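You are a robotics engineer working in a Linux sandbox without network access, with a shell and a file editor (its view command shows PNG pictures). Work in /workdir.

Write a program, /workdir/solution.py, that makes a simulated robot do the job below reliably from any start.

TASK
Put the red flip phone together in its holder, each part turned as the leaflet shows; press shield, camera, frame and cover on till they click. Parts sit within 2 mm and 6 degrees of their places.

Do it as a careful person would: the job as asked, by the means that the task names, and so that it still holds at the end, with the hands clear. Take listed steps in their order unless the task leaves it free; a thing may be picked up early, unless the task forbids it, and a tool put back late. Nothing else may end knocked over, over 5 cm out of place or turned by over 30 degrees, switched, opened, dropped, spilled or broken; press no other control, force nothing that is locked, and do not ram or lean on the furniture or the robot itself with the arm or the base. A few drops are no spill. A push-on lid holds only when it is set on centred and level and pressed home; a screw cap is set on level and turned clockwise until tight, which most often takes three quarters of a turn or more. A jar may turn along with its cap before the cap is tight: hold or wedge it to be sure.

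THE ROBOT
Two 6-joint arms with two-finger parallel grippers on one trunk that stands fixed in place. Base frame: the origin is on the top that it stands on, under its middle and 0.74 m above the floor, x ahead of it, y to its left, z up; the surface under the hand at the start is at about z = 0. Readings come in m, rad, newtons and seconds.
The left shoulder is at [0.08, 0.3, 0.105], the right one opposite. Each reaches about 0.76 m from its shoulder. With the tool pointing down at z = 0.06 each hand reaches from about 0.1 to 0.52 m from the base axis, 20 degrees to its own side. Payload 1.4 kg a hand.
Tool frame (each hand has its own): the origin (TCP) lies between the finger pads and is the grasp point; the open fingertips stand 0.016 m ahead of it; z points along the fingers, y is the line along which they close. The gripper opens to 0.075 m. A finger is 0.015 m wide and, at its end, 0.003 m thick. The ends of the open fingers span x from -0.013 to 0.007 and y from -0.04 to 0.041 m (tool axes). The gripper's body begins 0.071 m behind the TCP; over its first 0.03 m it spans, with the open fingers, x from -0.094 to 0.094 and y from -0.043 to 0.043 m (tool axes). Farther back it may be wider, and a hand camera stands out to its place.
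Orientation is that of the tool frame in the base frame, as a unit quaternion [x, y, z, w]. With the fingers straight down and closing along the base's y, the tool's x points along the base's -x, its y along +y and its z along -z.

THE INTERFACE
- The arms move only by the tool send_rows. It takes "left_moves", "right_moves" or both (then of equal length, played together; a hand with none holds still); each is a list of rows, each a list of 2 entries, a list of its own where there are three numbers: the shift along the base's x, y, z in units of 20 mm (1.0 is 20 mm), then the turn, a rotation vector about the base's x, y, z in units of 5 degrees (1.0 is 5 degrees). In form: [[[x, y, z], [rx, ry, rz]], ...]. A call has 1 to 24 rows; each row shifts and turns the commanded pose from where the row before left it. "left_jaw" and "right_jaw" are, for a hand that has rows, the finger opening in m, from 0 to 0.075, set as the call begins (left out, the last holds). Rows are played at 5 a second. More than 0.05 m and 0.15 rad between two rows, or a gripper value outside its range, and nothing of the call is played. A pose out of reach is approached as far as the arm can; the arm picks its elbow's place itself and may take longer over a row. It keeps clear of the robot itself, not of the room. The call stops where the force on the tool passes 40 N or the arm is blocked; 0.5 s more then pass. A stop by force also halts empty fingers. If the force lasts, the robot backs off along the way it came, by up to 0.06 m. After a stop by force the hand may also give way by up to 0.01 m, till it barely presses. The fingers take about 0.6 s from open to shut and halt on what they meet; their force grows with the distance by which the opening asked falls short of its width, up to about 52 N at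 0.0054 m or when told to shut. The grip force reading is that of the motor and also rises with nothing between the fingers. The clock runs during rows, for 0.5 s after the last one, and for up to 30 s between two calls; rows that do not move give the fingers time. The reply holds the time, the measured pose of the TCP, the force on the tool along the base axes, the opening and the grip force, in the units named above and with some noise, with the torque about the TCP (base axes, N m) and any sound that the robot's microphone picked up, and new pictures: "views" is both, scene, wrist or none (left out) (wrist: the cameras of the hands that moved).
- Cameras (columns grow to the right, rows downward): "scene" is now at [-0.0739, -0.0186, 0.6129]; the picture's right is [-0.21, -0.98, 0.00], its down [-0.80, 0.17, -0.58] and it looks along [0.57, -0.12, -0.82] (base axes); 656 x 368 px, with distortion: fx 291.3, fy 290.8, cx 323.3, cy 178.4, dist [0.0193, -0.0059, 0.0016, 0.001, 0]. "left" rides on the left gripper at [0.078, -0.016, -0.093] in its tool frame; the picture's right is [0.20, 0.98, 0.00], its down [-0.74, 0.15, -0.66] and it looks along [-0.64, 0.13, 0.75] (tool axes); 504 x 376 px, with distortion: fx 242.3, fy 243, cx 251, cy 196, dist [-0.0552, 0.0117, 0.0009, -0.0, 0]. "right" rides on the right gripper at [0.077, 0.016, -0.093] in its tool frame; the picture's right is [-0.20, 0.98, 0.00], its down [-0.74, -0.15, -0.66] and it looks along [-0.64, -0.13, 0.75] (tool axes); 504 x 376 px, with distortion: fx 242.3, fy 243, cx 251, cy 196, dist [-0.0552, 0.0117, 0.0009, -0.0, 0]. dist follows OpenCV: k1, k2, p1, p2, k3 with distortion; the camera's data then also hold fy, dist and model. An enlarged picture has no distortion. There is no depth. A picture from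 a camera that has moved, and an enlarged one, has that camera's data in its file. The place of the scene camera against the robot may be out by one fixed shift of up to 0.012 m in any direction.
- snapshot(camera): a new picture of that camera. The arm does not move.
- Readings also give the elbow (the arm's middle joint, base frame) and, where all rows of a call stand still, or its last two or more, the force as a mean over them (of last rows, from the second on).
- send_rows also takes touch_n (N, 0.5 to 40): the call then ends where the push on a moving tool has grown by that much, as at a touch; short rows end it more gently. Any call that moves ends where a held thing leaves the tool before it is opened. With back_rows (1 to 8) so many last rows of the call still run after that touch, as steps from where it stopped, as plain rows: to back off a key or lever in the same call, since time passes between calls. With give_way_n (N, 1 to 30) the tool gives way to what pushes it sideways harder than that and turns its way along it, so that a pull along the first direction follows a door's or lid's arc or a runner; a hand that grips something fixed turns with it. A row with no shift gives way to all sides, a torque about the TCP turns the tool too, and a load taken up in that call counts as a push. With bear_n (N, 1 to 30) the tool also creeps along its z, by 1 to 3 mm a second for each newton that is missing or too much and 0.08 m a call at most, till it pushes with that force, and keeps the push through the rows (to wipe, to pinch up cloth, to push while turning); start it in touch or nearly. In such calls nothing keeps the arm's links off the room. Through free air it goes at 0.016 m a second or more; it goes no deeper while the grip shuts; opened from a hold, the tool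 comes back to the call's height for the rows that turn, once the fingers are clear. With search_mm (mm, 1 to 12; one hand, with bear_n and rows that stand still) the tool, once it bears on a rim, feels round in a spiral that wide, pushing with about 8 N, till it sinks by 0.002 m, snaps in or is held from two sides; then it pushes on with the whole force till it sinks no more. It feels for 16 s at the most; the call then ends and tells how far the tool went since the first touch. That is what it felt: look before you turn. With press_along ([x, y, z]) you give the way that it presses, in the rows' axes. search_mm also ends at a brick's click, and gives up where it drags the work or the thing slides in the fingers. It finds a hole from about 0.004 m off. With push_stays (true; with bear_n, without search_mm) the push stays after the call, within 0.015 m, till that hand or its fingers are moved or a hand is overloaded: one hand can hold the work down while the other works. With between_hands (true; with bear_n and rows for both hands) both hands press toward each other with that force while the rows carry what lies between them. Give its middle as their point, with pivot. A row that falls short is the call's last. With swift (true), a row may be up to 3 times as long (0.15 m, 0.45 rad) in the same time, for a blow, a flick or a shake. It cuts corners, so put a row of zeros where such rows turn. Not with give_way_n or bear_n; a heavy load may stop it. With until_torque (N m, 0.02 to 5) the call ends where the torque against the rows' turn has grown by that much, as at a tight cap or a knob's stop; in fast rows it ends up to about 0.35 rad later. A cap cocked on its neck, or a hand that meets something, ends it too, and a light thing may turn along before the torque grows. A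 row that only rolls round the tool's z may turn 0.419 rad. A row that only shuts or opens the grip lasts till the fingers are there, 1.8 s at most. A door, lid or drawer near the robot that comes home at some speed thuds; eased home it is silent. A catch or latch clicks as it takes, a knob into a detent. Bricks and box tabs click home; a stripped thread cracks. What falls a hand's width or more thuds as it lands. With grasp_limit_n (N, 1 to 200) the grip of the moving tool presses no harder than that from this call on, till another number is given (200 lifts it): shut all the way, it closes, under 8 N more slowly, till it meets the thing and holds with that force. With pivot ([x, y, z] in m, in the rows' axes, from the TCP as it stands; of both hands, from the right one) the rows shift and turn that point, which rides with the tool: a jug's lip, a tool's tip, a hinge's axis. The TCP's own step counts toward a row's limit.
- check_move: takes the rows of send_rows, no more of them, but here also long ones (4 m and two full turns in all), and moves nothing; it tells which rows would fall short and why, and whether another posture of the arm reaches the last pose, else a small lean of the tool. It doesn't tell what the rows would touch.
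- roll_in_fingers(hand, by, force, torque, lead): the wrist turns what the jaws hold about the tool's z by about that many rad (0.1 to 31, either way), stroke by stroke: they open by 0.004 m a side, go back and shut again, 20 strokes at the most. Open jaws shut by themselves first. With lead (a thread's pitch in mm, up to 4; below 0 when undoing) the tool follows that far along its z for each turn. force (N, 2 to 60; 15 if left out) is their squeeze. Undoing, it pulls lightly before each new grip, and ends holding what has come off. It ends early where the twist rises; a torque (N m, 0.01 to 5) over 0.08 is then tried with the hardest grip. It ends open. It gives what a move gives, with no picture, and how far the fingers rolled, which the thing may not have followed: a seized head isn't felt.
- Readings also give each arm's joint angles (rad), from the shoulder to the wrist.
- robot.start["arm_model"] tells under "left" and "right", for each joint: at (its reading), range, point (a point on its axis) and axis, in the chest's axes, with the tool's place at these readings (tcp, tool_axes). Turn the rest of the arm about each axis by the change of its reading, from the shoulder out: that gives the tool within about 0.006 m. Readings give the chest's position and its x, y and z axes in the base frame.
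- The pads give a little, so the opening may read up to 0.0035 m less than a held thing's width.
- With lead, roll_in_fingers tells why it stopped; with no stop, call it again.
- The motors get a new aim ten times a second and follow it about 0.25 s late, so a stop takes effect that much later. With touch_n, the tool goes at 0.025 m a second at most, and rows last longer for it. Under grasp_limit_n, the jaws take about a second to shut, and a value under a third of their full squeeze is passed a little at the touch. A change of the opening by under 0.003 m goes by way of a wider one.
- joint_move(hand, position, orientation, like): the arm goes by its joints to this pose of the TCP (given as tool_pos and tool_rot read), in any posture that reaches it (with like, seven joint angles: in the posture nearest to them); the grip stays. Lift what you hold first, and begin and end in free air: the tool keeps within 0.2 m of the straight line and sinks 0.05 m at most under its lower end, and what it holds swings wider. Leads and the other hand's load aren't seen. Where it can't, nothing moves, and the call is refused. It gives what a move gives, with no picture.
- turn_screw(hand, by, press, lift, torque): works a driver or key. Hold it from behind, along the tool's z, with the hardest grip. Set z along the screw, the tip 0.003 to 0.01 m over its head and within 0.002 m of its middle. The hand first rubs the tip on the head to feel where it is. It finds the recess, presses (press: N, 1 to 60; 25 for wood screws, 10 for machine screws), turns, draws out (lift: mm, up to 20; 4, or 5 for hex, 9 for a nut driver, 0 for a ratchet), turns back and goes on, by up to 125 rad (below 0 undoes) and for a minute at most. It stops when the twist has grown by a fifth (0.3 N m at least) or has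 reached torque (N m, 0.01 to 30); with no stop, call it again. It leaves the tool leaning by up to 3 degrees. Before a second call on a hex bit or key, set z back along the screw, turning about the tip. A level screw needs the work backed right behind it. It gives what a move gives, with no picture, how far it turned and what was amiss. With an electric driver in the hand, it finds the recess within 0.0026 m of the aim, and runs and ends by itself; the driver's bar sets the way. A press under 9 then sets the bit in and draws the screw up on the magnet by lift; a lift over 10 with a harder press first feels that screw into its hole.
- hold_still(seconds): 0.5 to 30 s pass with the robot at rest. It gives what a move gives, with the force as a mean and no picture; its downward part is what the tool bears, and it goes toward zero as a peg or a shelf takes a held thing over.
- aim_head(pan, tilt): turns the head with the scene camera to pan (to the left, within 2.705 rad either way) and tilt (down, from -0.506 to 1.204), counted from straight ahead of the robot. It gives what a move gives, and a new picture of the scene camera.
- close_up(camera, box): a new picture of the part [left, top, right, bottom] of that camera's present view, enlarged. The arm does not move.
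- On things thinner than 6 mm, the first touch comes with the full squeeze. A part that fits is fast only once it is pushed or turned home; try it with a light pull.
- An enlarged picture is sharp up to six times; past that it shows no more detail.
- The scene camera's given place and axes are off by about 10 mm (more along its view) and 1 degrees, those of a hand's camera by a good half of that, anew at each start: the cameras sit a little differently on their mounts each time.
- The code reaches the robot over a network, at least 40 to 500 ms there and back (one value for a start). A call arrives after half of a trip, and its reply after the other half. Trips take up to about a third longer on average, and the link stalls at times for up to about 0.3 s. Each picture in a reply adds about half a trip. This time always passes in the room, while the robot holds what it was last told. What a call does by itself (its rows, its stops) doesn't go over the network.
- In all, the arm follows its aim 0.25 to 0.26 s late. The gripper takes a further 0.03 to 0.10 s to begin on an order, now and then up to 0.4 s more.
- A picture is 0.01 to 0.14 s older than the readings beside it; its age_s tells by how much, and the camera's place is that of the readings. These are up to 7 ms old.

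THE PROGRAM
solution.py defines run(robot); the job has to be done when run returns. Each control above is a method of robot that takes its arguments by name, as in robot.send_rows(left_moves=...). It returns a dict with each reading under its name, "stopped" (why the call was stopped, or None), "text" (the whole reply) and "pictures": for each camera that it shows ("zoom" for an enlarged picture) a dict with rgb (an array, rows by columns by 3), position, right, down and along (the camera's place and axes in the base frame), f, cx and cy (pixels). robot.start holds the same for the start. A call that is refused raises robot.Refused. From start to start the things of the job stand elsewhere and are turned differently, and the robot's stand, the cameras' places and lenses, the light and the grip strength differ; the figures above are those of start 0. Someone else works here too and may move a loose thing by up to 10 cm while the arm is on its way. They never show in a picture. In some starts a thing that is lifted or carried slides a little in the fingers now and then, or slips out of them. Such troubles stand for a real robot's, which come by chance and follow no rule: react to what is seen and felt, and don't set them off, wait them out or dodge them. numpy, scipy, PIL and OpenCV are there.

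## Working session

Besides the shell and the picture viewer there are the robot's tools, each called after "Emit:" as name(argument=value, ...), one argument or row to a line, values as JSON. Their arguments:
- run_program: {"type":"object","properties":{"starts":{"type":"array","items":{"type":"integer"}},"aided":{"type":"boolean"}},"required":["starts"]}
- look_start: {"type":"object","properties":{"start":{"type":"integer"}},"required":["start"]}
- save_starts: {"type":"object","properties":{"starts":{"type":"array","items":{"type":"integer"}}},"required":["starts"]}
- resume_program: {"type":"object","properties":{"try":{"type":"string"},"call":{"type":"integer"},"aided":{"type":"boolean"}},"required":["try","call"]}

Start 0 reads:
clock: 0.0
left_tool_pos: [0.3998, 0.2965, 0.1303]
left_tool_rot: [-0.003, 1.0, -0.003, 0.004]
left_ft_force: [-1.1, -0.1, -0.2]
left_wrist_torque: [-0.03, -0.01, 0.04]
left_grip_width: 0.075
left_finger_force: 0.0
left_joint angles: [0.005, 0.433, 0.0, 1.272, 1.428, 1.564, 0.012]
left_elbow: [0.1909, 0.299, 0.3451]
right_tool_pos: [0.3994, -0.2967, 0.1307]
right_tool_rot: [0.003, 1.0, 0.003, 0.004]
right_ft_force: [-0.9, 0.4, 0.3]
right_wrist_torque: [0.0, -0.02, -0.01]
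right_grip_width: 0.075
right_finger_force: 0.0
right_joint angles: [0.005, 0.433, 0.0, 1.274, 1.428, 1.564, 0.01]
right_elbow: [0.1911, -0.2991, 0.3449]
chest position: [0.0, -0.0001, 0.1047]
chest axes: [[1.0, 0.0, 0.0], [0.0, 1.0, 0.0], [0.0, 0.0, 1.0]]
head pan, tilt: [-0.211, 0.955]
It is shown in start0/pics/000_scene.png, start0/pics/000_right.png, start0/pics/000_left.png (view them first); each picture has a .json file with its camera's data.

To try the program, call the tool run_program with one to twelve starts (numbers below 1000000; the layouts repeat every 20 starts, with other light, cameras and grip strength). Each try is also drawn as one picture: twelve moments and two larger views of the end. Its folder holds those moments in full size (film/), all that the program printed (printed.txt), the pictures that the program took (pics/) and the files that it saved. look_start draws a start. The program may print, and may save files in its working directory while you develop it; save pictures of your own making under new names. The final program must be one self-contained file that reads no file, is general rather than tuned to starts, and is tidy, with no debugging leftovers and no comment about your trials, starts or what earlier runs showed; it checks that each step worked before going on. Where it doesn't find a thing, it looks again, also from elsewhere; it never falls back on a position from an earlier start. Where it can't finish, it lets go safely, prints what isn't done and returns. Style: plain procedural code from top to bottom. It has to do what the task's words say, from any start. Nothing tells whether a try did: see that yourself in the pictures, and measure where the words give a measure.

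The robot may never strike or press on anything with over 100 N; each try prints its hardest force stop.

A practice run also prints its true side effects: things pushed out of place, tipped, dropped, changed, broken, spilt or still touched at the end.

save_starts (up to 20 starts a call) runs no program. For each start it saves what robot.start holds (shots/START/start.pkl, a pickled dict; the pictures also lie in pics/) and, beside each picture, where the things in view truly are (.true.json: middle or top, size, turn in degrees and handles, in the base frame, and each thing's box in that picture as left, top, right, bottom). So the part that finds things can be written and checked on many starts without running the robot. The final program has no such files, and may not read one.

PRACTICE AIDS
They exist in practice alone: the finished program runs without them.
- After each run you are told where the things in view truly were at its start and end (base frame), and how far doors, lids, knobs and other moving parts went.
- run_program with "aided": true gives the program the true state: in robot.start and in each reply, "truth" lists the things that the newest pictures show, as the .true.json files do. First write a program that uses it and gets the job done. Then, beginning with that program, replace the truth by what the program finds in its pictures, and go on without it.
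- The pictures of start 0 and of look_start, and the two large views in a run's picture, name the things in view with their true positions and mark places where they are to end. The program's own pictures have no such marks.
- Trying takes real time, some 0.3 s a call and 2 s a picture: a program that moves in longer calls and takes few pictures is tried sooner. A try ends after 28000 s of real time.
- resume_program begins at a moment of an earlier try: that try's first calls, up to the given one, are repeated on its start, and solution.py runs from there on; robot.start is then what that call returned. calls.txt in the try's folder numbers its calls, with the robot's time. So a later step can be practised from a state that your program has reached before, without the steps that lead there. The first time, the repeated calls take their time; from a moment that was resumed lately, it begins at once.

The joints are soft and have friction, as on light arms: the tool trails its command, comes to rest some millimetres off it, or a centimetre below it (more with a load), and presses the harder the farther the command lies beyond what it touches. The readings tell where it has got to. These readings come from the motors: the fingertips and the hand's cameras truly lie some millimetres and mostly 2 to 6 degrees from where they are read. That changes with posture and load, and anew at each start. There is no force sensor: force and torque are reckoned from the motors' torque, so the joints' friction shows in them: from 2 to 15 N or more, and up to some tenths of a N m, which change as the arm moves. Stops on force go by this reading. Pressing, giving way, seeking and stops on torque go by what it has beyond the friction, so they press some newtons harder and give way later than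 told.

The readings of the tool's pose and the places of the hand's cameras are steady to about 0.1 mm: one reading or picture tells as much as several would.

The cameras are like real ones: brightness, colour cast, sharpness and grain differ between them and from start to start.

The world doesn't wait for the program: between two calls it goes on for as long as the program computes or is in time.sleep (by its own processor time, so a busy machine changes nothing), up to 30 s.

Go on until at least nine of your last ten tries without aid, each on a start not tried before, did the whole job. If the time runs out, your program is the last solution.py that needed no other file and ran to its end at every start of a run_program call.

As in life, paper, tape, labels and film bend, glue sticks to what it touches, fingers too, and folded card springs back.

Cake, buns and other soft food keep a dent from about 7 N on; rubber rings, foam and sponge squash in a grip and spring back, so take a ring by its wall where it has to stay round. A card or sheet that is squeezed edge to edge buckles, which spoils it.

```bash
cd /workdir; ls -laR . | head -50; cat start0/pics/*.json; nproc; free -g; python3 -c "import cv2, scipy, numpy; print(cv2.__version__, scipy.__version__, numpy.__version__)"
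```

```text
.:
total 16
drwxr-xr-x  4 agent agent 4096 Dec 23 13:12 .
drwxr-xr-x 22 root  root  4096 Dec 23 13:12 ..
drwxr-xr-x  2 agent agent 4096 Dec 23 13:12 pics
drwxr-xr-x  3 agent agent 4096 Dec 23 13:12 start0

./pics:
total 8
drwxr-xr-x 2 agent agent 4096 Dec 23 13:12 .
drwxr-xr-x 4 agent agent 4096 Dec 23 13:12 ..

./start0:
total 12
drwxr-xr-x 3 agent agent 4096 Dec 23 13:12 .
drwxr-xr-x 4 agent agent 4096 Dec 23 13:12 ..
drwxr-xr-x 2 agent agent 4096 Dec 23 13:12 pics

./start0/pics:
total 952
drwxr-xr-x 2 agent agent   4096 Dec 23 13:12 .
drwxr-xr-x 3 agent agent   4096 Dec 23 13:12 ..
-rw-r--r-- 1 agent agent    274 Jan  1  1970 000_left.json
-rw-r--r-- 1 agent agent 298068 Jan  1  1970 000_left.png
-rw-r--r-- 1 agent agent    275 Jan  1  1970 000_right.json
-rw-r--r-- 1 agent agent 284887 Jan  1  1970 000_right.png
-rw-r--r-- 1 agent agent    278 Jan  1  1970 000_scene.json
-rw-r--r-- 1 agent agent 365824 Jan  1  1970 000_scene.png
{"position": [0.3221, 0.2802, 0.2234], "right": [-0.2094, 0.9778, -0.0097], "down": [0.732, 0.1633, 0.6615], "along": [0.6483, 0.1314, -0.7499], "f": 242.3, "cx": 251.0, "cy": 196.0, "fy": 243.0, "dist": [-0.0552, 0.0117, 0.0009, -0.0, 0], "model": "radial", "age_s": 0.079}{"position": [0.3213, -0.2811, 0.2231], "right": [0.2083, 0.978, 0.0089], "down": [0.7313, -0.1618, 0.6626], "along": [0.6496, -0.1315, -0.7488], "f": 242.3, "cx": 251.0, "cy": 196.0, "fy": 243.0, "dist": [-0.0552, 0.0117, 0.0009, -0.0, 0], "model": "radial", "age_s": 0.096}{"position": [-0.0739, -0.0186, 0.6129], "right": [-0.2103, -0.9776, 0.0], "down": [-0.7976, 0.1716, -0.5783], "along": [0.5654, -0.1216, -0.8158], "f": 291.3, "cx": 323.3, "cy": 178.4, "fy": 290.8, "dist": [0.0193, -0.0059, 0.0016, 0.001, 0], "model": "radial", "age_s": 0.088}2
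               total        used        free      shared  buff/cache   available
Mem:               3           0           3           0           0           3
Swap:              0           0           0
4.12.0 1.16.1 2.3.5
```

View /workdir/start0/pics/000_scene.png

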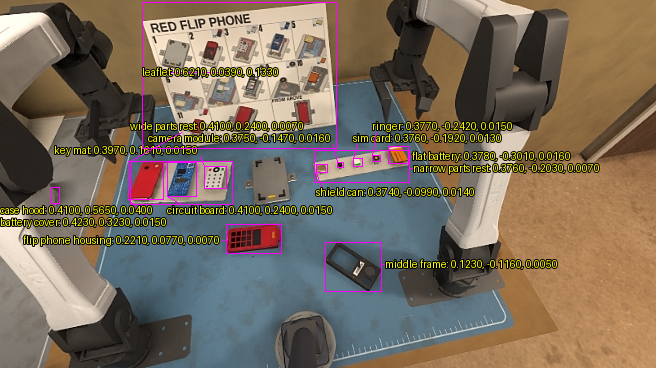

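View /workdir/start0/pics/000_right.png

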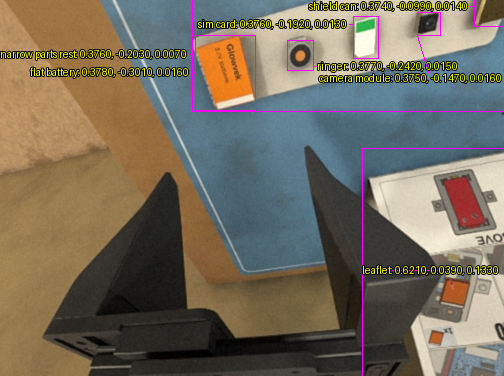

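View /workdir/start0/pics/000_left.png

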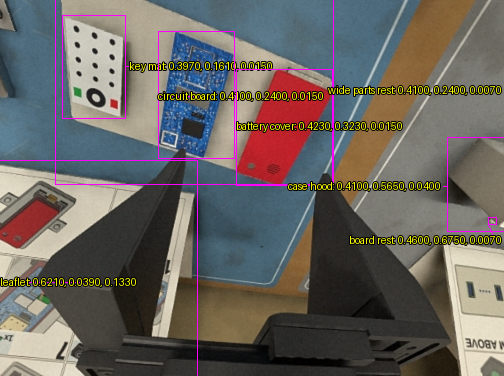

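Emit:
save_starts(
  starts=[0,1,2,3,4,5,6,7,8,9,10,11,12,13,14,15,16,17,18,19],
)

```text
shots/0: start.pkl, pics/000_scene.true.json, pics/000_right.true.json, pics/000_left.true.json
shots/1: start.pkl, pics/000_scene.true.json, pics/000_right.true.json, pics/000_left.true.json
shots/2: start.pkl, pics/000_scene.true.json, pics/000_right.true.json, pics/000_left.true.json
shots/3: start.pkl, pics/000_scene.true.json, pics/000_right.true.json, pics/000_left.true.json
shots/4: start.pkl, pics/000_scene.true.json, pics/000_right.true.json, pics/000_left.true.json
shots/5: start.pkl, pics/000_scene.true.json, pics/000_right.true.json, pics/000_left.true.json
shots/6: start.pkl, pics/000_scene.true.json, pics/000_right.true.json, pics/000_left.true.json
shots/7: start.pkl, pics/000_scene.true.json, pics/000_right.true.json, pics/000_left.true.json
shots/8: start.pkl, pics/000_scene.true.json, pics/000_right.true.json, pics/000_left.true.json
shots/9: start.pkl, pics/000_scene.true.json, pics/000_right.true.json, pics/000_left.true.json
shots/10: start.pkl, pics/000_scene.true.json, pics/000_right.true.json, pics/000_left.true.json
shots/11: start.pkl, pics/000_scene.true.json, pics/000_right.true.json, pics/000_left.true.json
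shots/12: start.pkl, pics/000_scene.true.json, pics/000_right.true.json, pics/000_left.true.json
shots/13: start.pkl, pics/000_scene.true.json, pics/000_right.true.json, pics/000_left.true.json
shots/14: start.pkl, pics/000_scene.true.json, pics/000_right.true.json, pics/000_left.true.json
shots/15: start.pkl, pics/000_scene.true.json, pics/000_right.true.json, pics/000_left.true.json
shots/16: start.pkl, pics/000_scene.true.json, pics/000_right.true.json, pics/000_left.true.json
shots/17: start.pkl, pics/000_scene.true.json, pics/000_right.true.json, pics/000_left.true.json
shots/18: start.pkl, pics/000_scene.true.json, pics/000_right.true.json, pics/000_left.true.json
shots/19: start.pkl, pics/000_scene.true.json, pics/000_right.true.json, pics/000_left.true.json
```

Emit:
look_start(
  start=1,
)

```text
clock: 0.0
left_tool_pos: [0.3996, 0.2969, 0.1303]
left_tool_rot: [-0.004, 1.0, -0.004, 0.004]
left_ft_force: [-1.4, 0.2, -0.3]
left_wrist_torque: [-0.01, 0.01, 0.0]
left_grip_width: 0.0749
left_finger_force: 0.0
left_joint angles: [0.005, 0.433, 0.0, 1.274, 1.426, 1.564, 0.012]
left_elbow: [0.191, 0.299, 0.3448]
right_tool_pos: [0.4, -0.297, 0.1304]
right_tool_rot: [0.004, 1.0, 0.003, 0.004]
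right_ft_force: [-0.4, 1.1, -0.2]
right_wrist_torque: [0.0, -0.02, -0.02]
right_grip_width: 0.0749
right_finger_force: 0.1
right_joint angles: [0.003, 0.435, 0.0, 1.271, 1.428, 1.566, 0.012]
right_elbow: [0.1911, -0.2988, 0.345]
chest position: [-0.0, -0.0001, 0.1051]
chest axes: [[1.0, 0.0, 0.0], [0.0, 1.0, 0.0], [0.0, 0.0, 1.0]]
head pan, tilt: [-0.028, 1.084]
pictures: runs/002_start1/pics/000_scene.png, runs/002_start1/pics/000_right.png, runs/002_start1/pics/000_left.png
```

```bash
cd /workdir; cat shots/0/pics/000_scene.true.json; echo; python3 -c "
import pickle
d=pickle.load(open('shots/0/start.pkl','rb'))
for k,v in d.items():
    if k=='pictures':
        for c,p in v.items(): print(c,{a:(b if a!='rgb' else b.shape) for a,b in p.items()})
    else: print(k,v)
"; ls shots/0/pics
```

```text
{"time_s": 0.0, "things": [{"name": "flip phone housing", "centre": [0.221, 0.077, 0.007], "size": [0.052, 0.112, 0.013], "yaw": 175.0, "tilt": 0, "foot_top_z": [0.0, 0.013], "box": [226, 224, 281, 253]}, {"name": "key mat", "centre": [0.397, 0.161, 0.015], "size": [0.042, 0.066, 0.004], "yaw": -99.0, "tilt": 0, "foot_top_z": [0.013, 0.017], "box": [204, 166, 226, 188]}, {"name": "circuit board", "centre": [0.41, 0.24, 0.015], "size": [0.046, 0.1, 0.004], "yaw": -99.0, "tilt": 0, "foot_top_z": [0.013, 0.017], "box": [167, 162, 196, 196]}, {"name": "sim card", "centre": [0.376, -0.192, 0.013], "size": [0.015, 0.025, 0.001], "yaw": -89.0, "tilt": 0, "foot_top_z": [0.013, 0.014], "box": [353, 158, 362, 166]}, {"name": "ringer", "centre": [0.377, -0.242, 0.015], "size": [0.02, 0.02, 0.004], "yaw": -89.0, "tilt": 0, "foot_top_z": [0.013, 0.017], "box": [372, 155, 380, 161]}, {"name": "flat battery", "centre": [0.378, -0.301, 0.016], "size": [0.034, 0.05, 0.006], "yaw": -89.0, "tilt":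 0, "foot_top_z": [0.013, 0.019], "box": [388, 146, 408, 163]}, {"name": "shield can", "centre": [0.374, -0.099, 0.014], "size": [0.023, 0.019, 0.003], "yaw": -89.0, "tilt": 0, "foot_top_z": [0.013, 0.016], "box": [316, 164, 327, 172]}, {"name": "camera module", "centre": [0.375, -0.147, 0.016], "size": [0.011, 0.011, 0.006], "yaw": -89.0, "tilt": 0, "foot_top_z": [0.013, 0.019], "box": [337, 162, 343, 167]}, {"name": "middle frame", "centre": [0.123, -0.116, 0.005], "size": [0.052, 0.106, 0.009], "yaw": 134.0, "tilt": 0, "foot_top_z": [0.0, 0.009], "box": [325, 242, 381, 291]}, {"name": "battery cover", "centre": [0.423, 0.323, 0.015], "size": [0.052, 0.106, 0.004], "yaw": -99.0, "tilt": 0, "foot_top_z": [0.013, 0.017], "box": [128, 161, 163, 199]}, {"name": "wide parts rest", "centre": [0.41, 0.24, 0.007], "size": [0.222, 0.12, 0.013], "yaw": -99.0, "tilt": 0, "foot_top_z": [0.0, 0.013], "box": [130, 161, 232, 204]}, {"name": "narrow parts rest", "centre": [0.376, -0.203, 0.007], "size": [0.24, 0.06, 0.013], "yaw": -89.0, "tilt": 0, "foot_top_z": [0.0, 0.013], "box": [314, 150, 409, 182]}, {"name": "case hood", "centre": [0.41, 0.565, 0.04], "size": [0.072, 0.05, 0.081], "yaw": -90.0, "tilt": 0, "foot_top_z": [0.0, 0.081], "box": [51, 187, 59, 203]}, {"name": "leaflet", "centre": [0.621, 0.039, 0.133], "size": [0.42, 0.193, 0.265], "yaw": -89.0, "tilt": 0, "foot_top_z": [0.0, 0.265], "box": [142, 2, 336, 148]}, {"name": "board rest", "centre": [0.46, 0.675, 0.007], "size": [0.076, 0.056, 0.013], "yaw": -90.0, "tilt": 0, "foot_top_z": [0.0, 0.013]}]}
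stopped None
text clock: 0.0
left_tool_pos: [0.3998, 0.2965, 0.1303]
left_tool_rot: [-0.003, 1.0, -0.003, 0.004]
left_ft_force: [-1.1, -0.1, -0.2]
left_wrist_torque: [-0.03, -0.01, 0.04]
left_grip_width: 0.075
left_finger_force: 0.0
left_joint angles: [0.005, 0.433, 0.0, 1.272, 1.428, 1.564, 0.012]
left_elbow: [0.1909, 0.299, 0.3451]
right_tool_pos: [0.3994, -0.2967, 0.1307]
right_tool_rot: [0.003, 1.0, 0.003, 0.004]
right_ft_force: [-0.9, 0.4, 0.3]
right_wrist_torque: [0.0, -0.02, -0.01]
right_grip_width: 0.075
right_finger_force: 0.0
right_joint angles: [0.005, 0.433, 0.0, 1.274, 1.428, 1.564, 0.01]
right_elbow: [0.1911, -0.2991, 0.3449]
chest position: [0.0, -0.0001, 0.1047]
chest axes: [[1.0, 0.0, 0.0], [0.0, 1.0, 0.0], [0.0, 0.0, 1.0]]
head pan, tilt: [-0.211, 0.955]
clock 0.0
left_tool_pos [0.3998, 0.2965, 0.1303]
left_tool_rot [-0.003, 1.0, -0.003, 0.004]
left_ft_force [-1.1, -0.1, -0.2]
left_wrist_torque [-0.03, -0.01, 0.04]
left_grip_width 0.075
left_finger_force 0.0
left_joint angles [0.005, 0.433, 0.0, 1.272, 1.428, 1.564, 0.012]
left_elbow [0.1909, 0.299, 0.3451]
right_tool_pos [0.3994, -0.2967, 0.1307]
right_tool_rot [0.003, 1.0, 0.003, 0.004]
right_ft_force [-0.9, 0.4, 0.3]
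right_wrist_torque [0.0, -0.02, -0.01]
right_grip_width 0.075
right_finger_force 0.0
right_joint angles [0.005, 0.433, 0.0, 1.274, 1.428, 1.564, 0.01]
right_elbow [0.1911, -0.2991, 0.3449]
chest position [0.0, -0.0001, 0.1047]
chest axes [[1.0, 0.0, 0.0], [0.0, 1.0, 0.0], [0.0, 0.0, 1.0]]
head pan, tilt [-0.211, 0.955]
scene {'position': array([-0.0739, -0.0186,  0.6129]), 'right': array([-0.2103, -0.9776,  0.    ]), 'down': array([-0.7976,  0.1716, -0.5783]), 'along': array([ 0.5654, -0.1216, -0.8158]), 'f': 291.3, 'cx': 323.3, 'cy': 178.4, 'fy': 290.8, 'dist': array([ 0.0193, -0.0059,  0.0016,  0.001 ,  0.    ]), 'model': 'radial', 'age_s': 0.088, 'rgb': (368, 656, 3)}
right {'position': array([ 0.3213, -0.2811,  0.2231]), 'right': array([0.2083, 0.978 , 0.0089]), 'down': array([ 0.7313, -0.1618,  0.6626]), 'along': array([ 0.6496, -0.1315, -0.7488]), 'f': 242.3, 'cx': 251.0, 'cy': 196.0, 'fy': 243.0, 'dist': array([-0.0552,  0.0117,  0.0009, -0.    ,  0.    ]), 'model': 'radial', 'age_s': 0.096, 'rgb': (376, 504, 3)}
left {'position': array([0.3221, 0.2802, 0.2234]), 'right': array([-0.2094,  0.9778, -0.0097]), 'down': array([0.732 , 0.1633, 0.6615]), 'along': array([ 0.6483,  0.1314, -0.7499]), 'f': 242.3, 'cx': 251.0, 'cy': 196.0, 'fy': 243.0, 'dist': array([-0.0552,  0.0117,  0.0009, -0.    ,  0.    ]), 'model': 'radial', 'age_s': 0.079, 'rgb': (376, 504, 3)}
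arm_model {'left': {'at': [0.00471, 0.43337, 0.0, 1.27287, 1.42768, 1.56312, 0.01239], 'range': [[-2.58309, 3.01942], [-1.53589, 2.05949], [0.0, 0.0], [0.03491, 3.05433], [-1.53589, 1.53589], [0.03491, 3.10669], [-2.05949, 2.05949]], 'point': [[0.06, 0.3, -0.0409], [0.08, 0.2999, 0.0], [0.08, 0.2999, 0.0], [0.1909, 0.2994, 0.2396], [0.4417, 0.2982, 0.266], [0.4818, 0.298, 0.1923], [0.4426, 0.2979, 0.1567]], 'axis': [[0.0, 0.0, -1.0], [0.0048, 1.0, 0.0], [0.0, 0.0, 0.0], [0.0048, 1.0, 0.0], [0.0048, 1.0, 0.0], [1.0, -0.0048, 0.0076], [-0.0076, 0.0078, 0.9999]], 'slides': [False, False, False, False, False, False, False], 'tcp': [0.3996, 0.2965, 0.0254], 'tool_axes': [[-0.9999, -0.0077, -0.0075], [-0.0076, 0.9999, -0.0078], [0.0076, -0.0078, -0.9999]]}, 'right': {'at': [0.00524, 0.43214, 0.0, 1.27339, 1.42716, 1.56399, 0.00977], 'range': [[-2.58309, 3.01942], [-1.53589, 2.05949], [0.0, 0.0], [0.03491, 3.05433], [-1.53589, 1.53589], [0.03491, 3.10669], [-2.05949, 2.05949]], 'point': [[0.06, -0.3, -0.0409], [0.08, -0.2999, 0.0], [0.08, -0.2999, 0.0], [0.1906, -0.2993, 0.2398], [0.4414, -0.298, 0.2663], [0.4816, -0.2978, 0.1927], [0.4424, -0.2978, 0.157]], 'axis': [[0.0, 0.0, 1.0], [-0.0052, 1.0, 0.0], [0.0, 0.0, 0.0], [-0.0052, 1.0, 0.0], [-0.0052, 1.0, 0.0], [-0.9999, -0.0052, -0.0089], [0.0088, 0.0069, -0.9999]], 'slides': [False, False, False, False, False, False, False], 'tcp': [0.3995, -0.2967, 0.0256], 'tool_axes': [[-1.0, 0.0046, -0.0088], [0.0046, 1.0, 0.007], [0.0088, 0.0069, -0.9999]]}}
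000_left.json
000_left.png
000_left.true.json
000_right.json
000_right.png
000_right.true.json
000_scene.json
000_scene.png
000_scene.true.json
```

```bash
cd /workdir; mkdir -p tmp; python3 -c "
import pickle, numpy as np, cv2
for j in range(0,20,6):
    ims=[]
    for i in range(j,j+6):
        d=pickle.load(open(f'shots/{i%20}/start.pkl','rb'))
        im=d['pictures']['scene']['rgb'][:,:,::-1].copy()
        cv2.putText(im,str(i),(5,25),0,1,(0,255,255),2)
        ims.append(im)
    cv2.imwrite(f'tmp/sc{j}.png',np.vstack([np.hstack(ims[k:k+2]) for k in (0,2,4)]))
"
```

```text
(no output)
```

View /workdir/tmp/sc0.png

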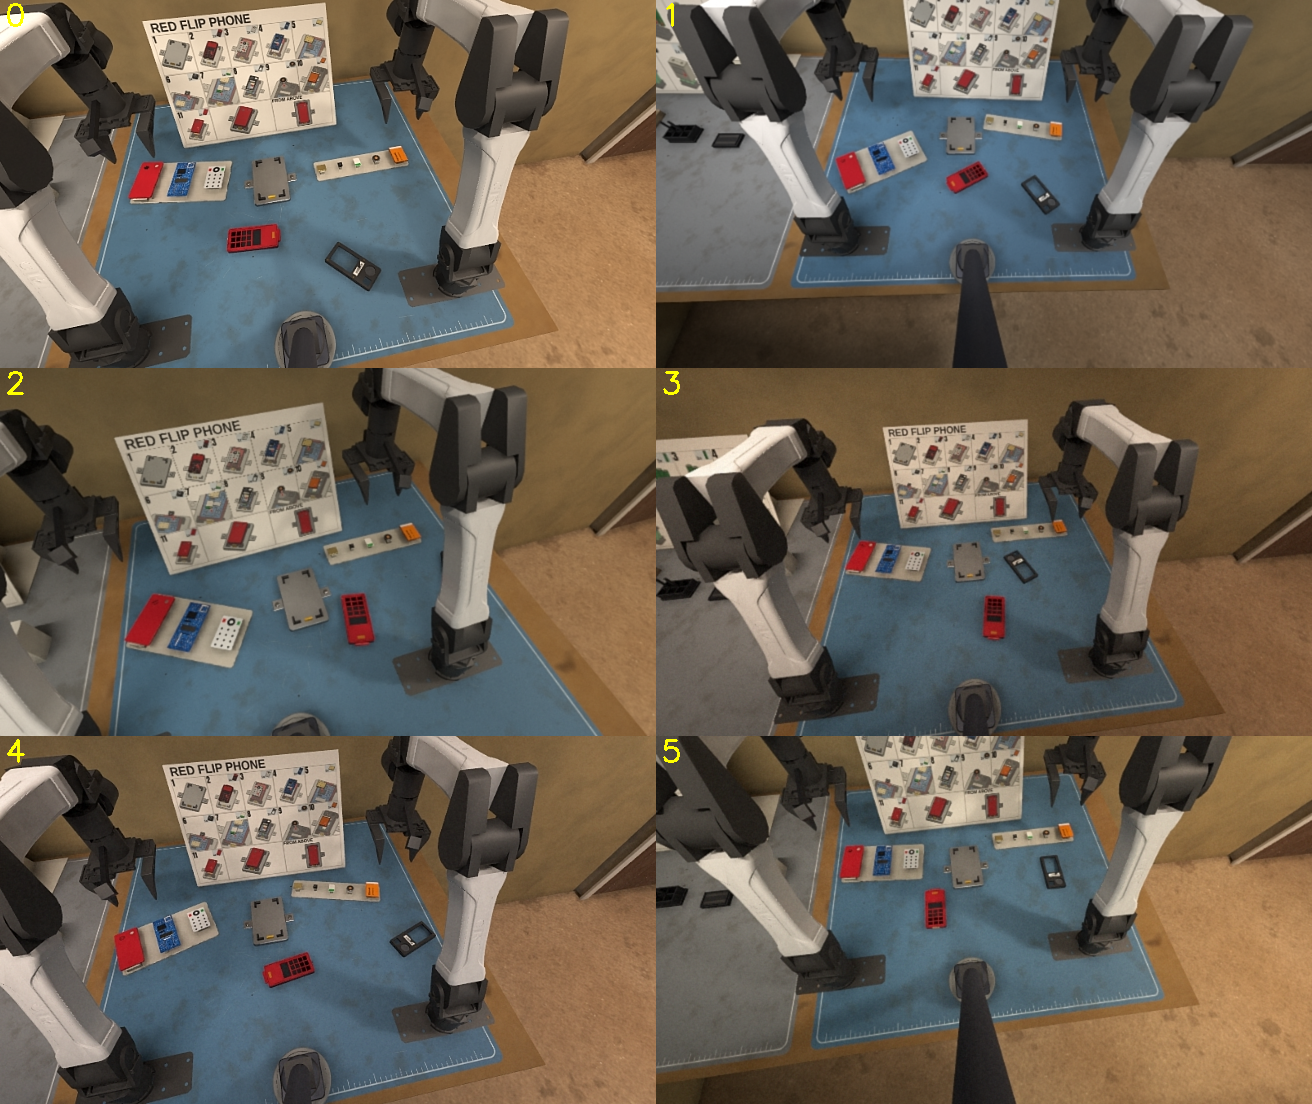

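```bash
cd /workdir; python3 -c "
import json,pickle
names=['flip phone housing','middle frame','key mat','circuit board','battery cover','shield can','camera module','sim card','ringer','flat battery','leaflet']
print(names)
allnames=set()
for i in range(20):
    T={}
    for c in ('scene','left','right'):
        for t in json.load(open(f'shots/{i}/pics/000_{c}.true.json'))['things']: T[t['name']]=t
    allnames|=set(T)
    print(i,' | '.join('%3d %4d %4d'%(T[n]['centre'][0]*1000,T[n]['centre'][1]*1000,T[n]['yaw']) if n in T else '---' for n in names))
print(allnames)
for i in range(20):
    d=pickle.load(open(f'shots/{i}/start.pkl','rb'))
    p=d['pictures']
    print(i,p['scene']['position'],p['scene']['f'],p['left']['f'],p['right']['f'],p['left']['rgb'].shape,p['scene']['rgb'].shape,p['left']['position'],p['left']['along'],p['left']['model'],d['head pan, tilt'])
"
cat > solution.py <<'E'
import numpy as np, cv2
def run(robot):
    def z(name,cam,box):
        r=robot.close_up(camera=cam,box=box)
        p=r['pictures']['zoom']
        print(name,r['text'],{k:(v if k!='rgb' else v.shape) for k,v in p.items()})
    z('a','scene',[140,0,340,150])
    for y in (25,62):
        for x in (150,205,260):
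            z('b','scene',[x,y,x+80,y+55])
    z('c','scene',[175,90,335,150])
    z('holder','scene',[230,145,310,215])
    z('wide','scene',[125,150,235,210])
    z('narrow','scene',[308,135,418,195])
    z('hous','scene',[215,215,295,265])
    z('frame','scene',[315,235,395,295])
E
```

```text
['flip phone housing', 'middle frame', 'key mat', 'circuit board', 'battery cover', 'shield can', 'camera module', 'sim card', 'ringer', 'flat battery', 'leaflet']
0 221   77  175 | 123 -116  134 | 397  161  -99 | 410  240  -99 | 423  323  -99 | 374  -99  -89 | 375 -147  -89 | 376 -192  -89 | 377 -242  -89 | 378 -301  -89 | 621   39  -89
1 225   14   30 | 175 -183  122 | 322  178  -63 | 285  250  -63 | 246  324  -63 | 422  -59 -101 | 413 -106 -101 | 405 -150 -101 | 395 -199 -101 | 385 -257 -101 | 616  -29  -92
2 188 -167   79 | 236 -424   66 | 232   91 -118 | 270  161 -118 | 309  235 -118 | 365 -171  -90 | 365 -219  -90 | 365 -264  -90 | 365 -314  -90 | 365 -373  -90 | 518   -4  -88
3 189  -69   79 | 335 -169  -67 | 383  133 -104 | 402  211 -104 | 422  293 -104 | 465 -121  -90 | 465 -169  -90 | 465 -214  -90 | 465 -264  -90 | 465 -323  -90 | 624  -23  -91
4 223   -1    9 | 246 -309   22 | 401  201  -72 | 376  277  -72 | 350  357  -72 | 462  -60 -106 | 448 -106 -106 | 436 -149 -106 | 422 -197 -106 | 406 -254 -106 | 616    0  -92
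5 201   73  -92 | 273 -260   89 | 359  130  -94 | 364  210  -94 | 370  294  -94 | 401 -127  -89 | 401 -175  -89 | 402 -220  -89 | 402 -270  -89 | 403 -329  -89 | 568    1  -89
6 146   69  121 | 276  -74  176 | 349  199  -82 | 338  278  -82 | 326  361  -82 | 374  -22  -85 | --- | 383 -115  -85 | 388 -164  -85 | 393 -223  -85 | 569   59  -92
7 229   44   37 | 307 -210 -107 | 314  190  -87 | 310  270  -87 | 305  354  -87 | 460 -129  -98 | 453 -176  -98 | 447 -221  -98 | 440 -270  -98 | 432 -329  -98 | 626   81  -91
8 224   -7  -28 | 258 -230   63 | 226  202 -123 | 269  269 -123 | 315  340 -123 | 441  -39 -110 | 424  -84 -110 | 409 -127 -110 | 392 -173 -110 | 372 -229 -110 | 615  110  -89
9 228  -77  -72 | 249 -214 -104 | 368  145  -64 | 332  217  -64 | 295  292  -64 | 451 -148 -100 | 442 -195 -100 | 434 -240 -100 | 425 -289 -100 | 414 -347 -100 | 617  -47  -90
10 192 -162   34 | 393 -355  112 | 298  168  -63 | 262  239  -63 | 223  314  -63 | 351  -61  -83 | --- | 362 -153  -83 | 369 -202  -83 | 376 -261  -83 | 529   30  -90
11 283  -91  -14 | 294 -299   68 | 315  161  -68 | 285  235  -68 | 253  313  -68 | 443  -89  -83 | 449 -136  -83 | 454 -181  -83 | 460 -231  -83 | 467 -289  -83 | 629   30  -90
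12 245  123  -10 | 252 -299    2 | 398  154 -100 | 411  233 -100 | 425  316 -100 | 462  -82  -89 | 462 -130  -89 | 463 -175  -89 | 463 -225  -89 | 464 -284  -89 | 612   37  -91
13 288 -138  -70 | 214   41 -162 | 305  186  -84 | 296  266  -84 | 287  349  -84 | 424  -98  -90 | 425 -146  -90 | 425 -191  -90 | 426 -241  -90 | 426 -300  -90 | 622   16  -89
14 285  -26  179 | 276 -203  103 | 382  223  -54 | 334  288  -54 | 285  355  -54 | 427  -42  -83 | 433  -90  -83 | 439 -135  -83 | 445 -184  -83 | 453 -243  -83 | 614   68  -88
15 297 -131  100 | 188   12  -60 | 365  230 -101 | 381  309 -101 | 397  391 -101 | 465   -6  -89 | 465  -54  -89 | 466  -99  -89 | 466 -149  -89 | 466 -208  -89 | 616  143  -88
16 465 -303   94 | 206  -39 -159 | 288  212  -69 | 259  287  -69 | 229  365  -69 | 398  -12  -95 | --- | 389 -104  -95 | 385 -154  -95 | 379 -213  -95 | 579   80  -90
17 192   85  -34 | 280  -61 -120 | 432  208  -85 | 425  287  -85 | 418  371  -85 | 457  -16  -92 | 455  -64  -92 | 454 -109  -92 | 452 -159  -92 | 451 -218  -92 | 622   95  -91
18 196  -33   33 | 294 -236  -21 | 344  211  -64 | 309  283  -64 | 271  358  -64 | 408   -3  -87 | --- | 412  -96  -87 | 415 -146  -87 | 418 -204  -87 | 569   39  -90
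19 265 -316   76 | 228 -189 -176 | 272   93  -72 | 247  169  -72 | 222  249  -72 | 413 -163  -90 | 414 -211  -90 | 414 -256  -90 | 414 -306  -90 | 415 -365  -90 | 571  -58  -89
{'flat battery', 'ringer', 'usb board', 'case hood', 'leaflet', 'key mat', 'contact plate', 'flip phone housing', 'shield can', 'wide parts rest', 'circuit board', 'middle frame', 'narrow parts rest', 'board rest', 'camera module', 'sim card', 'battery cover'}
0 [-0.0739 -0.0186  0.6129] 291.3 242.3 242.3 (376, 504, 3) (368, 656, 3) [0.3221 0.2802 0.2234] [ 0.6483  0.1314 -0.7499] radial [-0.211, 0.955]
1 [-0.0831 -0.0021  0.6022] 246.1 242.3 242.3 (376, 504, 3) (368, 656, 3) [0.3214 0.2814 0.2232] [ 0.6471  0.1336 -0.7506] radial [-0.028, 1.084]
2 [-0.0722 -0.0262  0.6169] 309.7 242.3 242.3 (376, 504, 3) (368, 656, 3) [0.3226 0.2803 0.2115] [ 0.6485  0.1312 -0.7498] radial [-0.29, 0.911]
3 [-0.0682 -0.0107  0.6179] 253.2 242.3 242.3 (376, 504, 3) (368, 656, 3) [0.3208 0.2809 0.2222] [ 0.6498  0.1323 -0.7485] radial [-0.115, 0.899]
4 [-0.0742 -0.0168  0.6121] 289.9 242.3 242.3 (376, 504, 3) (368, 656, 3) [0.321  0.2798 0.2237] [ 0.6487  0.1314 -0.7496] radial [-0.194, 0.963]
5 [-0.0901 -0.0102  0.5973] 242.4 242.3 242.3 (376, 504, 3) (368, 656, 3) [0.3204 0.2795 0.2234] [ 0.6477  0.1313 -0.7505] radial [-0.145, 1.15]
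6 [-0.0839  0.0097  0.6021] 271.3 242.3 242.3 (376, 504, 3) (368, 656, 3) [0.3209 0.2803 0.2256] [ 0.6482  0.1305 -0.7502] radial [0.126, 1.086]
7 [-0.0702  0.0261  0.6192] 237.0 242.3 242.3 (376, 504, 3) (368, 656, 3) [0.3215 0.2818 0.2233] [ 0.6471  0.1345 -0.7504] radial [0.283, 0.885]
8 [-0.0769  0.0077  0.6081] 311.5 242.3 242.3 (376, 504, 3) (368, 656, 3) [0.3216 0.2801 0.2233] [ 0.6479  0.1301 -0.7506] radial [0.091, 1.011]
9 [-0.0715 -0.0192  0.6156] 266.7 242.3 242.3 (376, 504, 3) (368, 656, 3) [0.3214 0.2812 0.223 ] [ 0.648   0.1311 -0.7503] radial [-0.215, 0.925]
10 [-0.0699  0.0074  0.6156] 234.2 242.3 242.3 (376, 504, 3) (368, 656, 3) [0.3218 0.2801 0.2121] [ 0.647  0.132 -0.751] radial [0.082, 0.925]
11 [-0.0745  0.0124  0.6111] 287.4 242.3 242.3 (376, 504, 3) (368, 656, 3) [0.3213 0.281  0.2224] [ 0.6487  0.1332 -0.7493] radial [0.145, 0.976]
12 [-0.0704  0.0061  0.6149] 248.0 242.3 242.3 (376, 504, 3) (368, 656, 3) [0.3219 0.2808 0.227 ] [ 0.6494  0.132  -0.7489] radial [0.068, 0.932]
13 [-0.0724  0.0061  0.6126] 278.2 242.3 242.3 (376, 504, 3) (368, 656, 3) [0.3213 0.2816 0.2259] [ 0.6465  0.1327 -0.7513] radial [0.07, 0.958]
14 [-0.077   0.0066  0.6079] 280.7 242.3 242.3 (376, 504, 3) (368, 656, 3) [0.3212 0.2815 0.2032] [ 0.6479  0.1314 -0.7503] radial [0.079, 1.012]
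15 [-0.0803  0.0301  0.6099] 305.7 242.3 242.3 (376, 504, 3) (368, 656, 3) [0.3225 0.2802 0.2178] [ 0.6461  0.1335 -0.7515] radial [0.361, 0.99]
16 [-0.0918 -0.0023  0.5956] 226.1 242.3 242.3 (376, 504, 3) (368, 656, 3) [0.3217 0.2796 0.2239] [ 0.6478  0.1324 -0.7502] radial [-0.035, 1.175]
17 [-0.0781  0.0064  0.6069] 294.1 242.3 242.3 (376, 504, 3) (368, 656, 3) [0.3217 0.2803 0.2231] [ 0.6476  0.1305 -0.7507] radial [0.079, 1.025]
18 [-0.0749  0.0034  0.6097] 300.2 242.3 242.3 (376, 504, 3) (368, 656, 3) [0.3209 0.2799 0.2233] [ 0.6486  0.1331 -0.7494] radial [0.04, 0.99]
19 [-8.230e-02  2.000e-04  6.029e-01] 268.4 242.3 242.3 (376, 504, 3) (368, 656, 3) [0.3208 0.2812 0.2251] [ 0.6479  0.1328 -0.75  ] radial [0.002, 1.075]
```

Emit:
run_program(
  starts=[0],
  aided=true,
)

```text
start 0: the program ran to its end; ended at 3 s after 13 calls; force stops 0; side effects: none; picture: runs/003_start0/film.png
truly, at the start (base frame, m): flip phone housing middle [0.221, 0.077, 0.007], turned 175.0 degrees; key mat middle [0.397, 0.161, 0.015], turned -99.0 degrees; circuit board middle [0.41, 0.24, 0.015], turned -99.0 degrees; sim card middle [0.376, -0.192, 0.013], turned -89.0 degrees; ringer middle [0.377, -0.242, 0.015], turned -89.0 degrees; flat battery middle [0.378, -0.301, 0.016], turned -89.0 degrees; shield can middle [0.374, -0.099, 0.014], turned -89.0 degrees; camera module middle [0.375, -0.147, 0.016], turned -89.0 degrees; middle frame middle [0.123, -0.116, 0.005], turned 134.0 degrees; battery cover middle [0.423, 0.323, 0.015], turned -99.0 degrees; wide parts rest middle [0.41, 0.24, 0.007], turned -99.0 degrees; narrow parts rest middle [0.376, -0.203, 0.007], turned -89.0 degrees; case hood middle [0.41, 0.565, 0.04], turned -90.0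 degrees; leaflet middle [0.621, 0.039, 0.133], turned -89.0 degrees; board rest middle [0.46, 0.675, 0.007], turned -90.0 degrees
truly, at the end (base frame, m): flip phone housing middle [0.221, 0.077, 0.007], turned 175.0 degrees; key mat middle [0.397, 0.161, 0.015], turned -99.0 degrees; circuit board middle [0.41, 0.24, 0.015], turned -99.0 degrees; sim card middle [0.376, -0.192, 0.013], turned -89.0 degrees; ringer middle [0.377, -0.242, 0.015], turned -89.0 degrees; flat battery middle [0.378, -0.301, 0.016], turned -89.0 degrees; shield can middle [0.374, -0.099, 0.014], turned -89.0 degrees; camera module middle [0.375, -0.147, 0.016], turned -89.0 degrees; middle frame middle [0.123, -0.116, 0.005], turned 134.0 degrees; battery cover middle [0.423, 0.323, 0.015], turned -99.0 degrees; wide parts rest middle [0.41, 0.24, 0.007], turned -99.0 degrees; narrow parts rest middle [0.376, -0.203, 0.007], turned -89.0 degrees; case hood middle [0.41, 0.565, 0.04], turned -90.0 degrees; leaflet middle [0.621, 0.039, 0.133], turned -89.0 degrees; board rest middle [0.46, 0.675, 0.007], turned -90.0 degrees
373, 656, 3)}
b 6.79 times; it has an f, cx and cy of its own {'position': array([-0.0739, -0.0186,  0.6129]), 'right': array([-0.2103, -0.9776,  0.    ]), 'down': array([-0.7976,  0.1716, -0.5783]), 'along': array([ 0.5654, -0.1216, -0.8158]), 'f': 1976.6, 'cx': 858.5, 'cy': 790.1, 'age_s': 0.106, 'rgb': (373, 656, 3)}
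b 6.79 times; it has an f, cx and cy of its own {'position': array([-0.0739, -0.0186,  0.6129]), 'right': array([-0.2103, -0.9776,  0.    ]), 'down': array([-0.7976,  0.1716, -0.5783]), 'along': array([ 0.5654, -0.1216, -0.8158]), 'f': 1976.6, 'cx': 486.0, 'cy': 790.1, 'age_s': 0.106, 'rgb': (373, 656, 3)}
c 4.11 times; it has an f, cx and cy of its own {'position': array([-0.0739, -0.0186,  0.6129]), 'right': array([-0.2103, -0.9776,  0.    ]), 'down': array([-0.7976,  0.1716, -0.5783]), 'along': array([ 0.5654, -0.1216, -0.8158]), 'f': 1197.7, 'cx': 607.7, 'cy': 426.8, 'age_s': 0.097, 'rgb': (373, 656, 3)}
holder 5.32 times; it has an f, cx and cy of its own {'position': array([-0.0739, -0.0186,  0.6129]), 'right': array([-0.2103, -0.9776,  0.    ]), 'down': array([-0.7976,  0.1716, -0.5783]), 'along': array([ 0.5654, -0.1216, -0.8158]), 'f': 1550.0, 'cx': 611.4, 'cy': 178.2, 'age_s': 0.111, 'rgb': (373, 656, 3)}
wide 6.02 times; it has an f, cx and cy of its own {'position': array([-0.0739, -0.0186,  0.6129]), 'right': array([-0.2103, -0.9776,  0.    ]), 'down': array([-0.7976,  0.1716, -0.5783]), 'along': array([ 0.5654, -0.1216, -0.8158]), 'f': 1752.3, 'cx': 1186.2, 'cy': 177.1, 'age_s': 0.102, 'rgb': (373, 656, 3)}
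narrow 5.98 times; it has an f, cx and cy of its own {'position': array([-0.0739, -0.0186,  0.6129]), 'right': array([-0.2103, -0.9776,  0.    ]), 'down': array([-0.7976,  0.1716, -0.5783]), 'along': array([ 0.5654, -0.1216, -0.8158]), 'f': 1741.9, 'cx': 91.3, 'cy': 266.9, 'age_s': 0.092, 'rgb': (373, 656, 3)}
hous 7.47 times; it has an f, cx and cy of its own {'position': array([-0.0739, -0.0186,  0.6129]), 'right': array([-0.2103, -0.9776,  0.    ]), 'down': array([-0.7976,  0.1716, -0.5783]), 'along': array([ 0.5654, -0.1216, -0.8158]), 'f': 2176.1, 'cx': 837.0, 'cy': -272.9, 'age_s': 0.106, 'rgb': (373, 656, 3)}
frame 6.25 times; it has an f, cx and cy of its own {'position': array([-0.0739, -0.0186,  0.6129]), 'right': array([-0.2103, -0.9776,  0.    ]), 'down': array([-0.7976,  0.1716, -0.5783]), 'along': array([ 0.5654, -0.1216, -0.8158]), 'f': 1820.4, 'cx': 130.5, 'cy': -353.3, 'age_s': 0.107, 'rgb': (373, 656, 3)}
```

```bash
cd /workdir; ls -R runs/003_start0; cat runs/003_start0/calls.txt; cat > mont.py <<'E'
import sys, cv2, numpy as np, os
out=sys.argv[1]; n=int(sys.argv[2]); fs=sys.argv[3:]
sc=float(os.environ.get('SC',1))
ims=[cv2.imread(f) for f in fs]
ims=[cv2.resize(i,None,fx=sc,fy=sc,interpolation=cv2.INTER_AREA if sc<1 else cv2.INTER_CUBIC) for i in ims]
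h=max(i.shape[0] for i in ims); w=max(i.shape[1] for i in ims)
R=(len(ims)+n-1)//n
M=np.zeros((R*h,n*w,3),np.uint8)
for k,i in enumerate(ims):
    i=i.copy(); cv2.putText(i,os.path.basename(fs[k])[:-4],(3,12),0,0.4,(0,255,255),1)
    M[k//n*h:k//n*h+i.shape[0],k%n*w:k%n*w+i.shape[1]]=i
cv2.imwrite(out,M)
E
P=runs/003_start0/pics; python3 mont.py tmp/a.png 2 $(ls $P/*zoom*.png | head -8); python3 mont.py tmp/b.png 2 $(ls $P/*zoom*.png | tail -5)
```

```text
runs/003_start0:
calls.txt
film
film.png
pics
printed.txt
solution.py

runs/003_start0/film:
00_0s.png
01_0s.png
02_0s.png
03_0s.png
04_0s.png
05_0s.png
06_3s.png
07_3s.png
08_3s.png
09_3s.png
10_3s.png
11_3s.png

runs/003_start0/pics:
000_left.json
000_left.png
000_right.json
000_right.png
000_scene.json
000_scene.png
001_zoom.json
001_zoom.png
002_zoom.json
002_zoom.png
003_zoom.json
003_zoom.png
004_zoom.json
004_zoom.png
005_zoom.json
005_zoom.png
006_zoom.json
006_zoom.png
007_zoom.json
007_zoom.png
008_zoom.json
008_zoom.png
009_zoom.json
009_zoom.png
010_zoom.json
010_zoom.png
011_zoom.json
011_zoom.png
012_zoom.json
012_zoom.png
013_zoom.json
013_zoom.png
1 0.1 s close_up
2 0.3 s close_up
3 0.5 s close_up
4 0.7 s close_up
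5 0.9 s close_up
6 1.1 s close_up
7 1.3 s close_up
8 1.5 s close_up
9 1.6 s close_up
10 1.8 s close_up
11 2.0 s close_up
12 2.2 s close_up
13 2.4 s close_up
```

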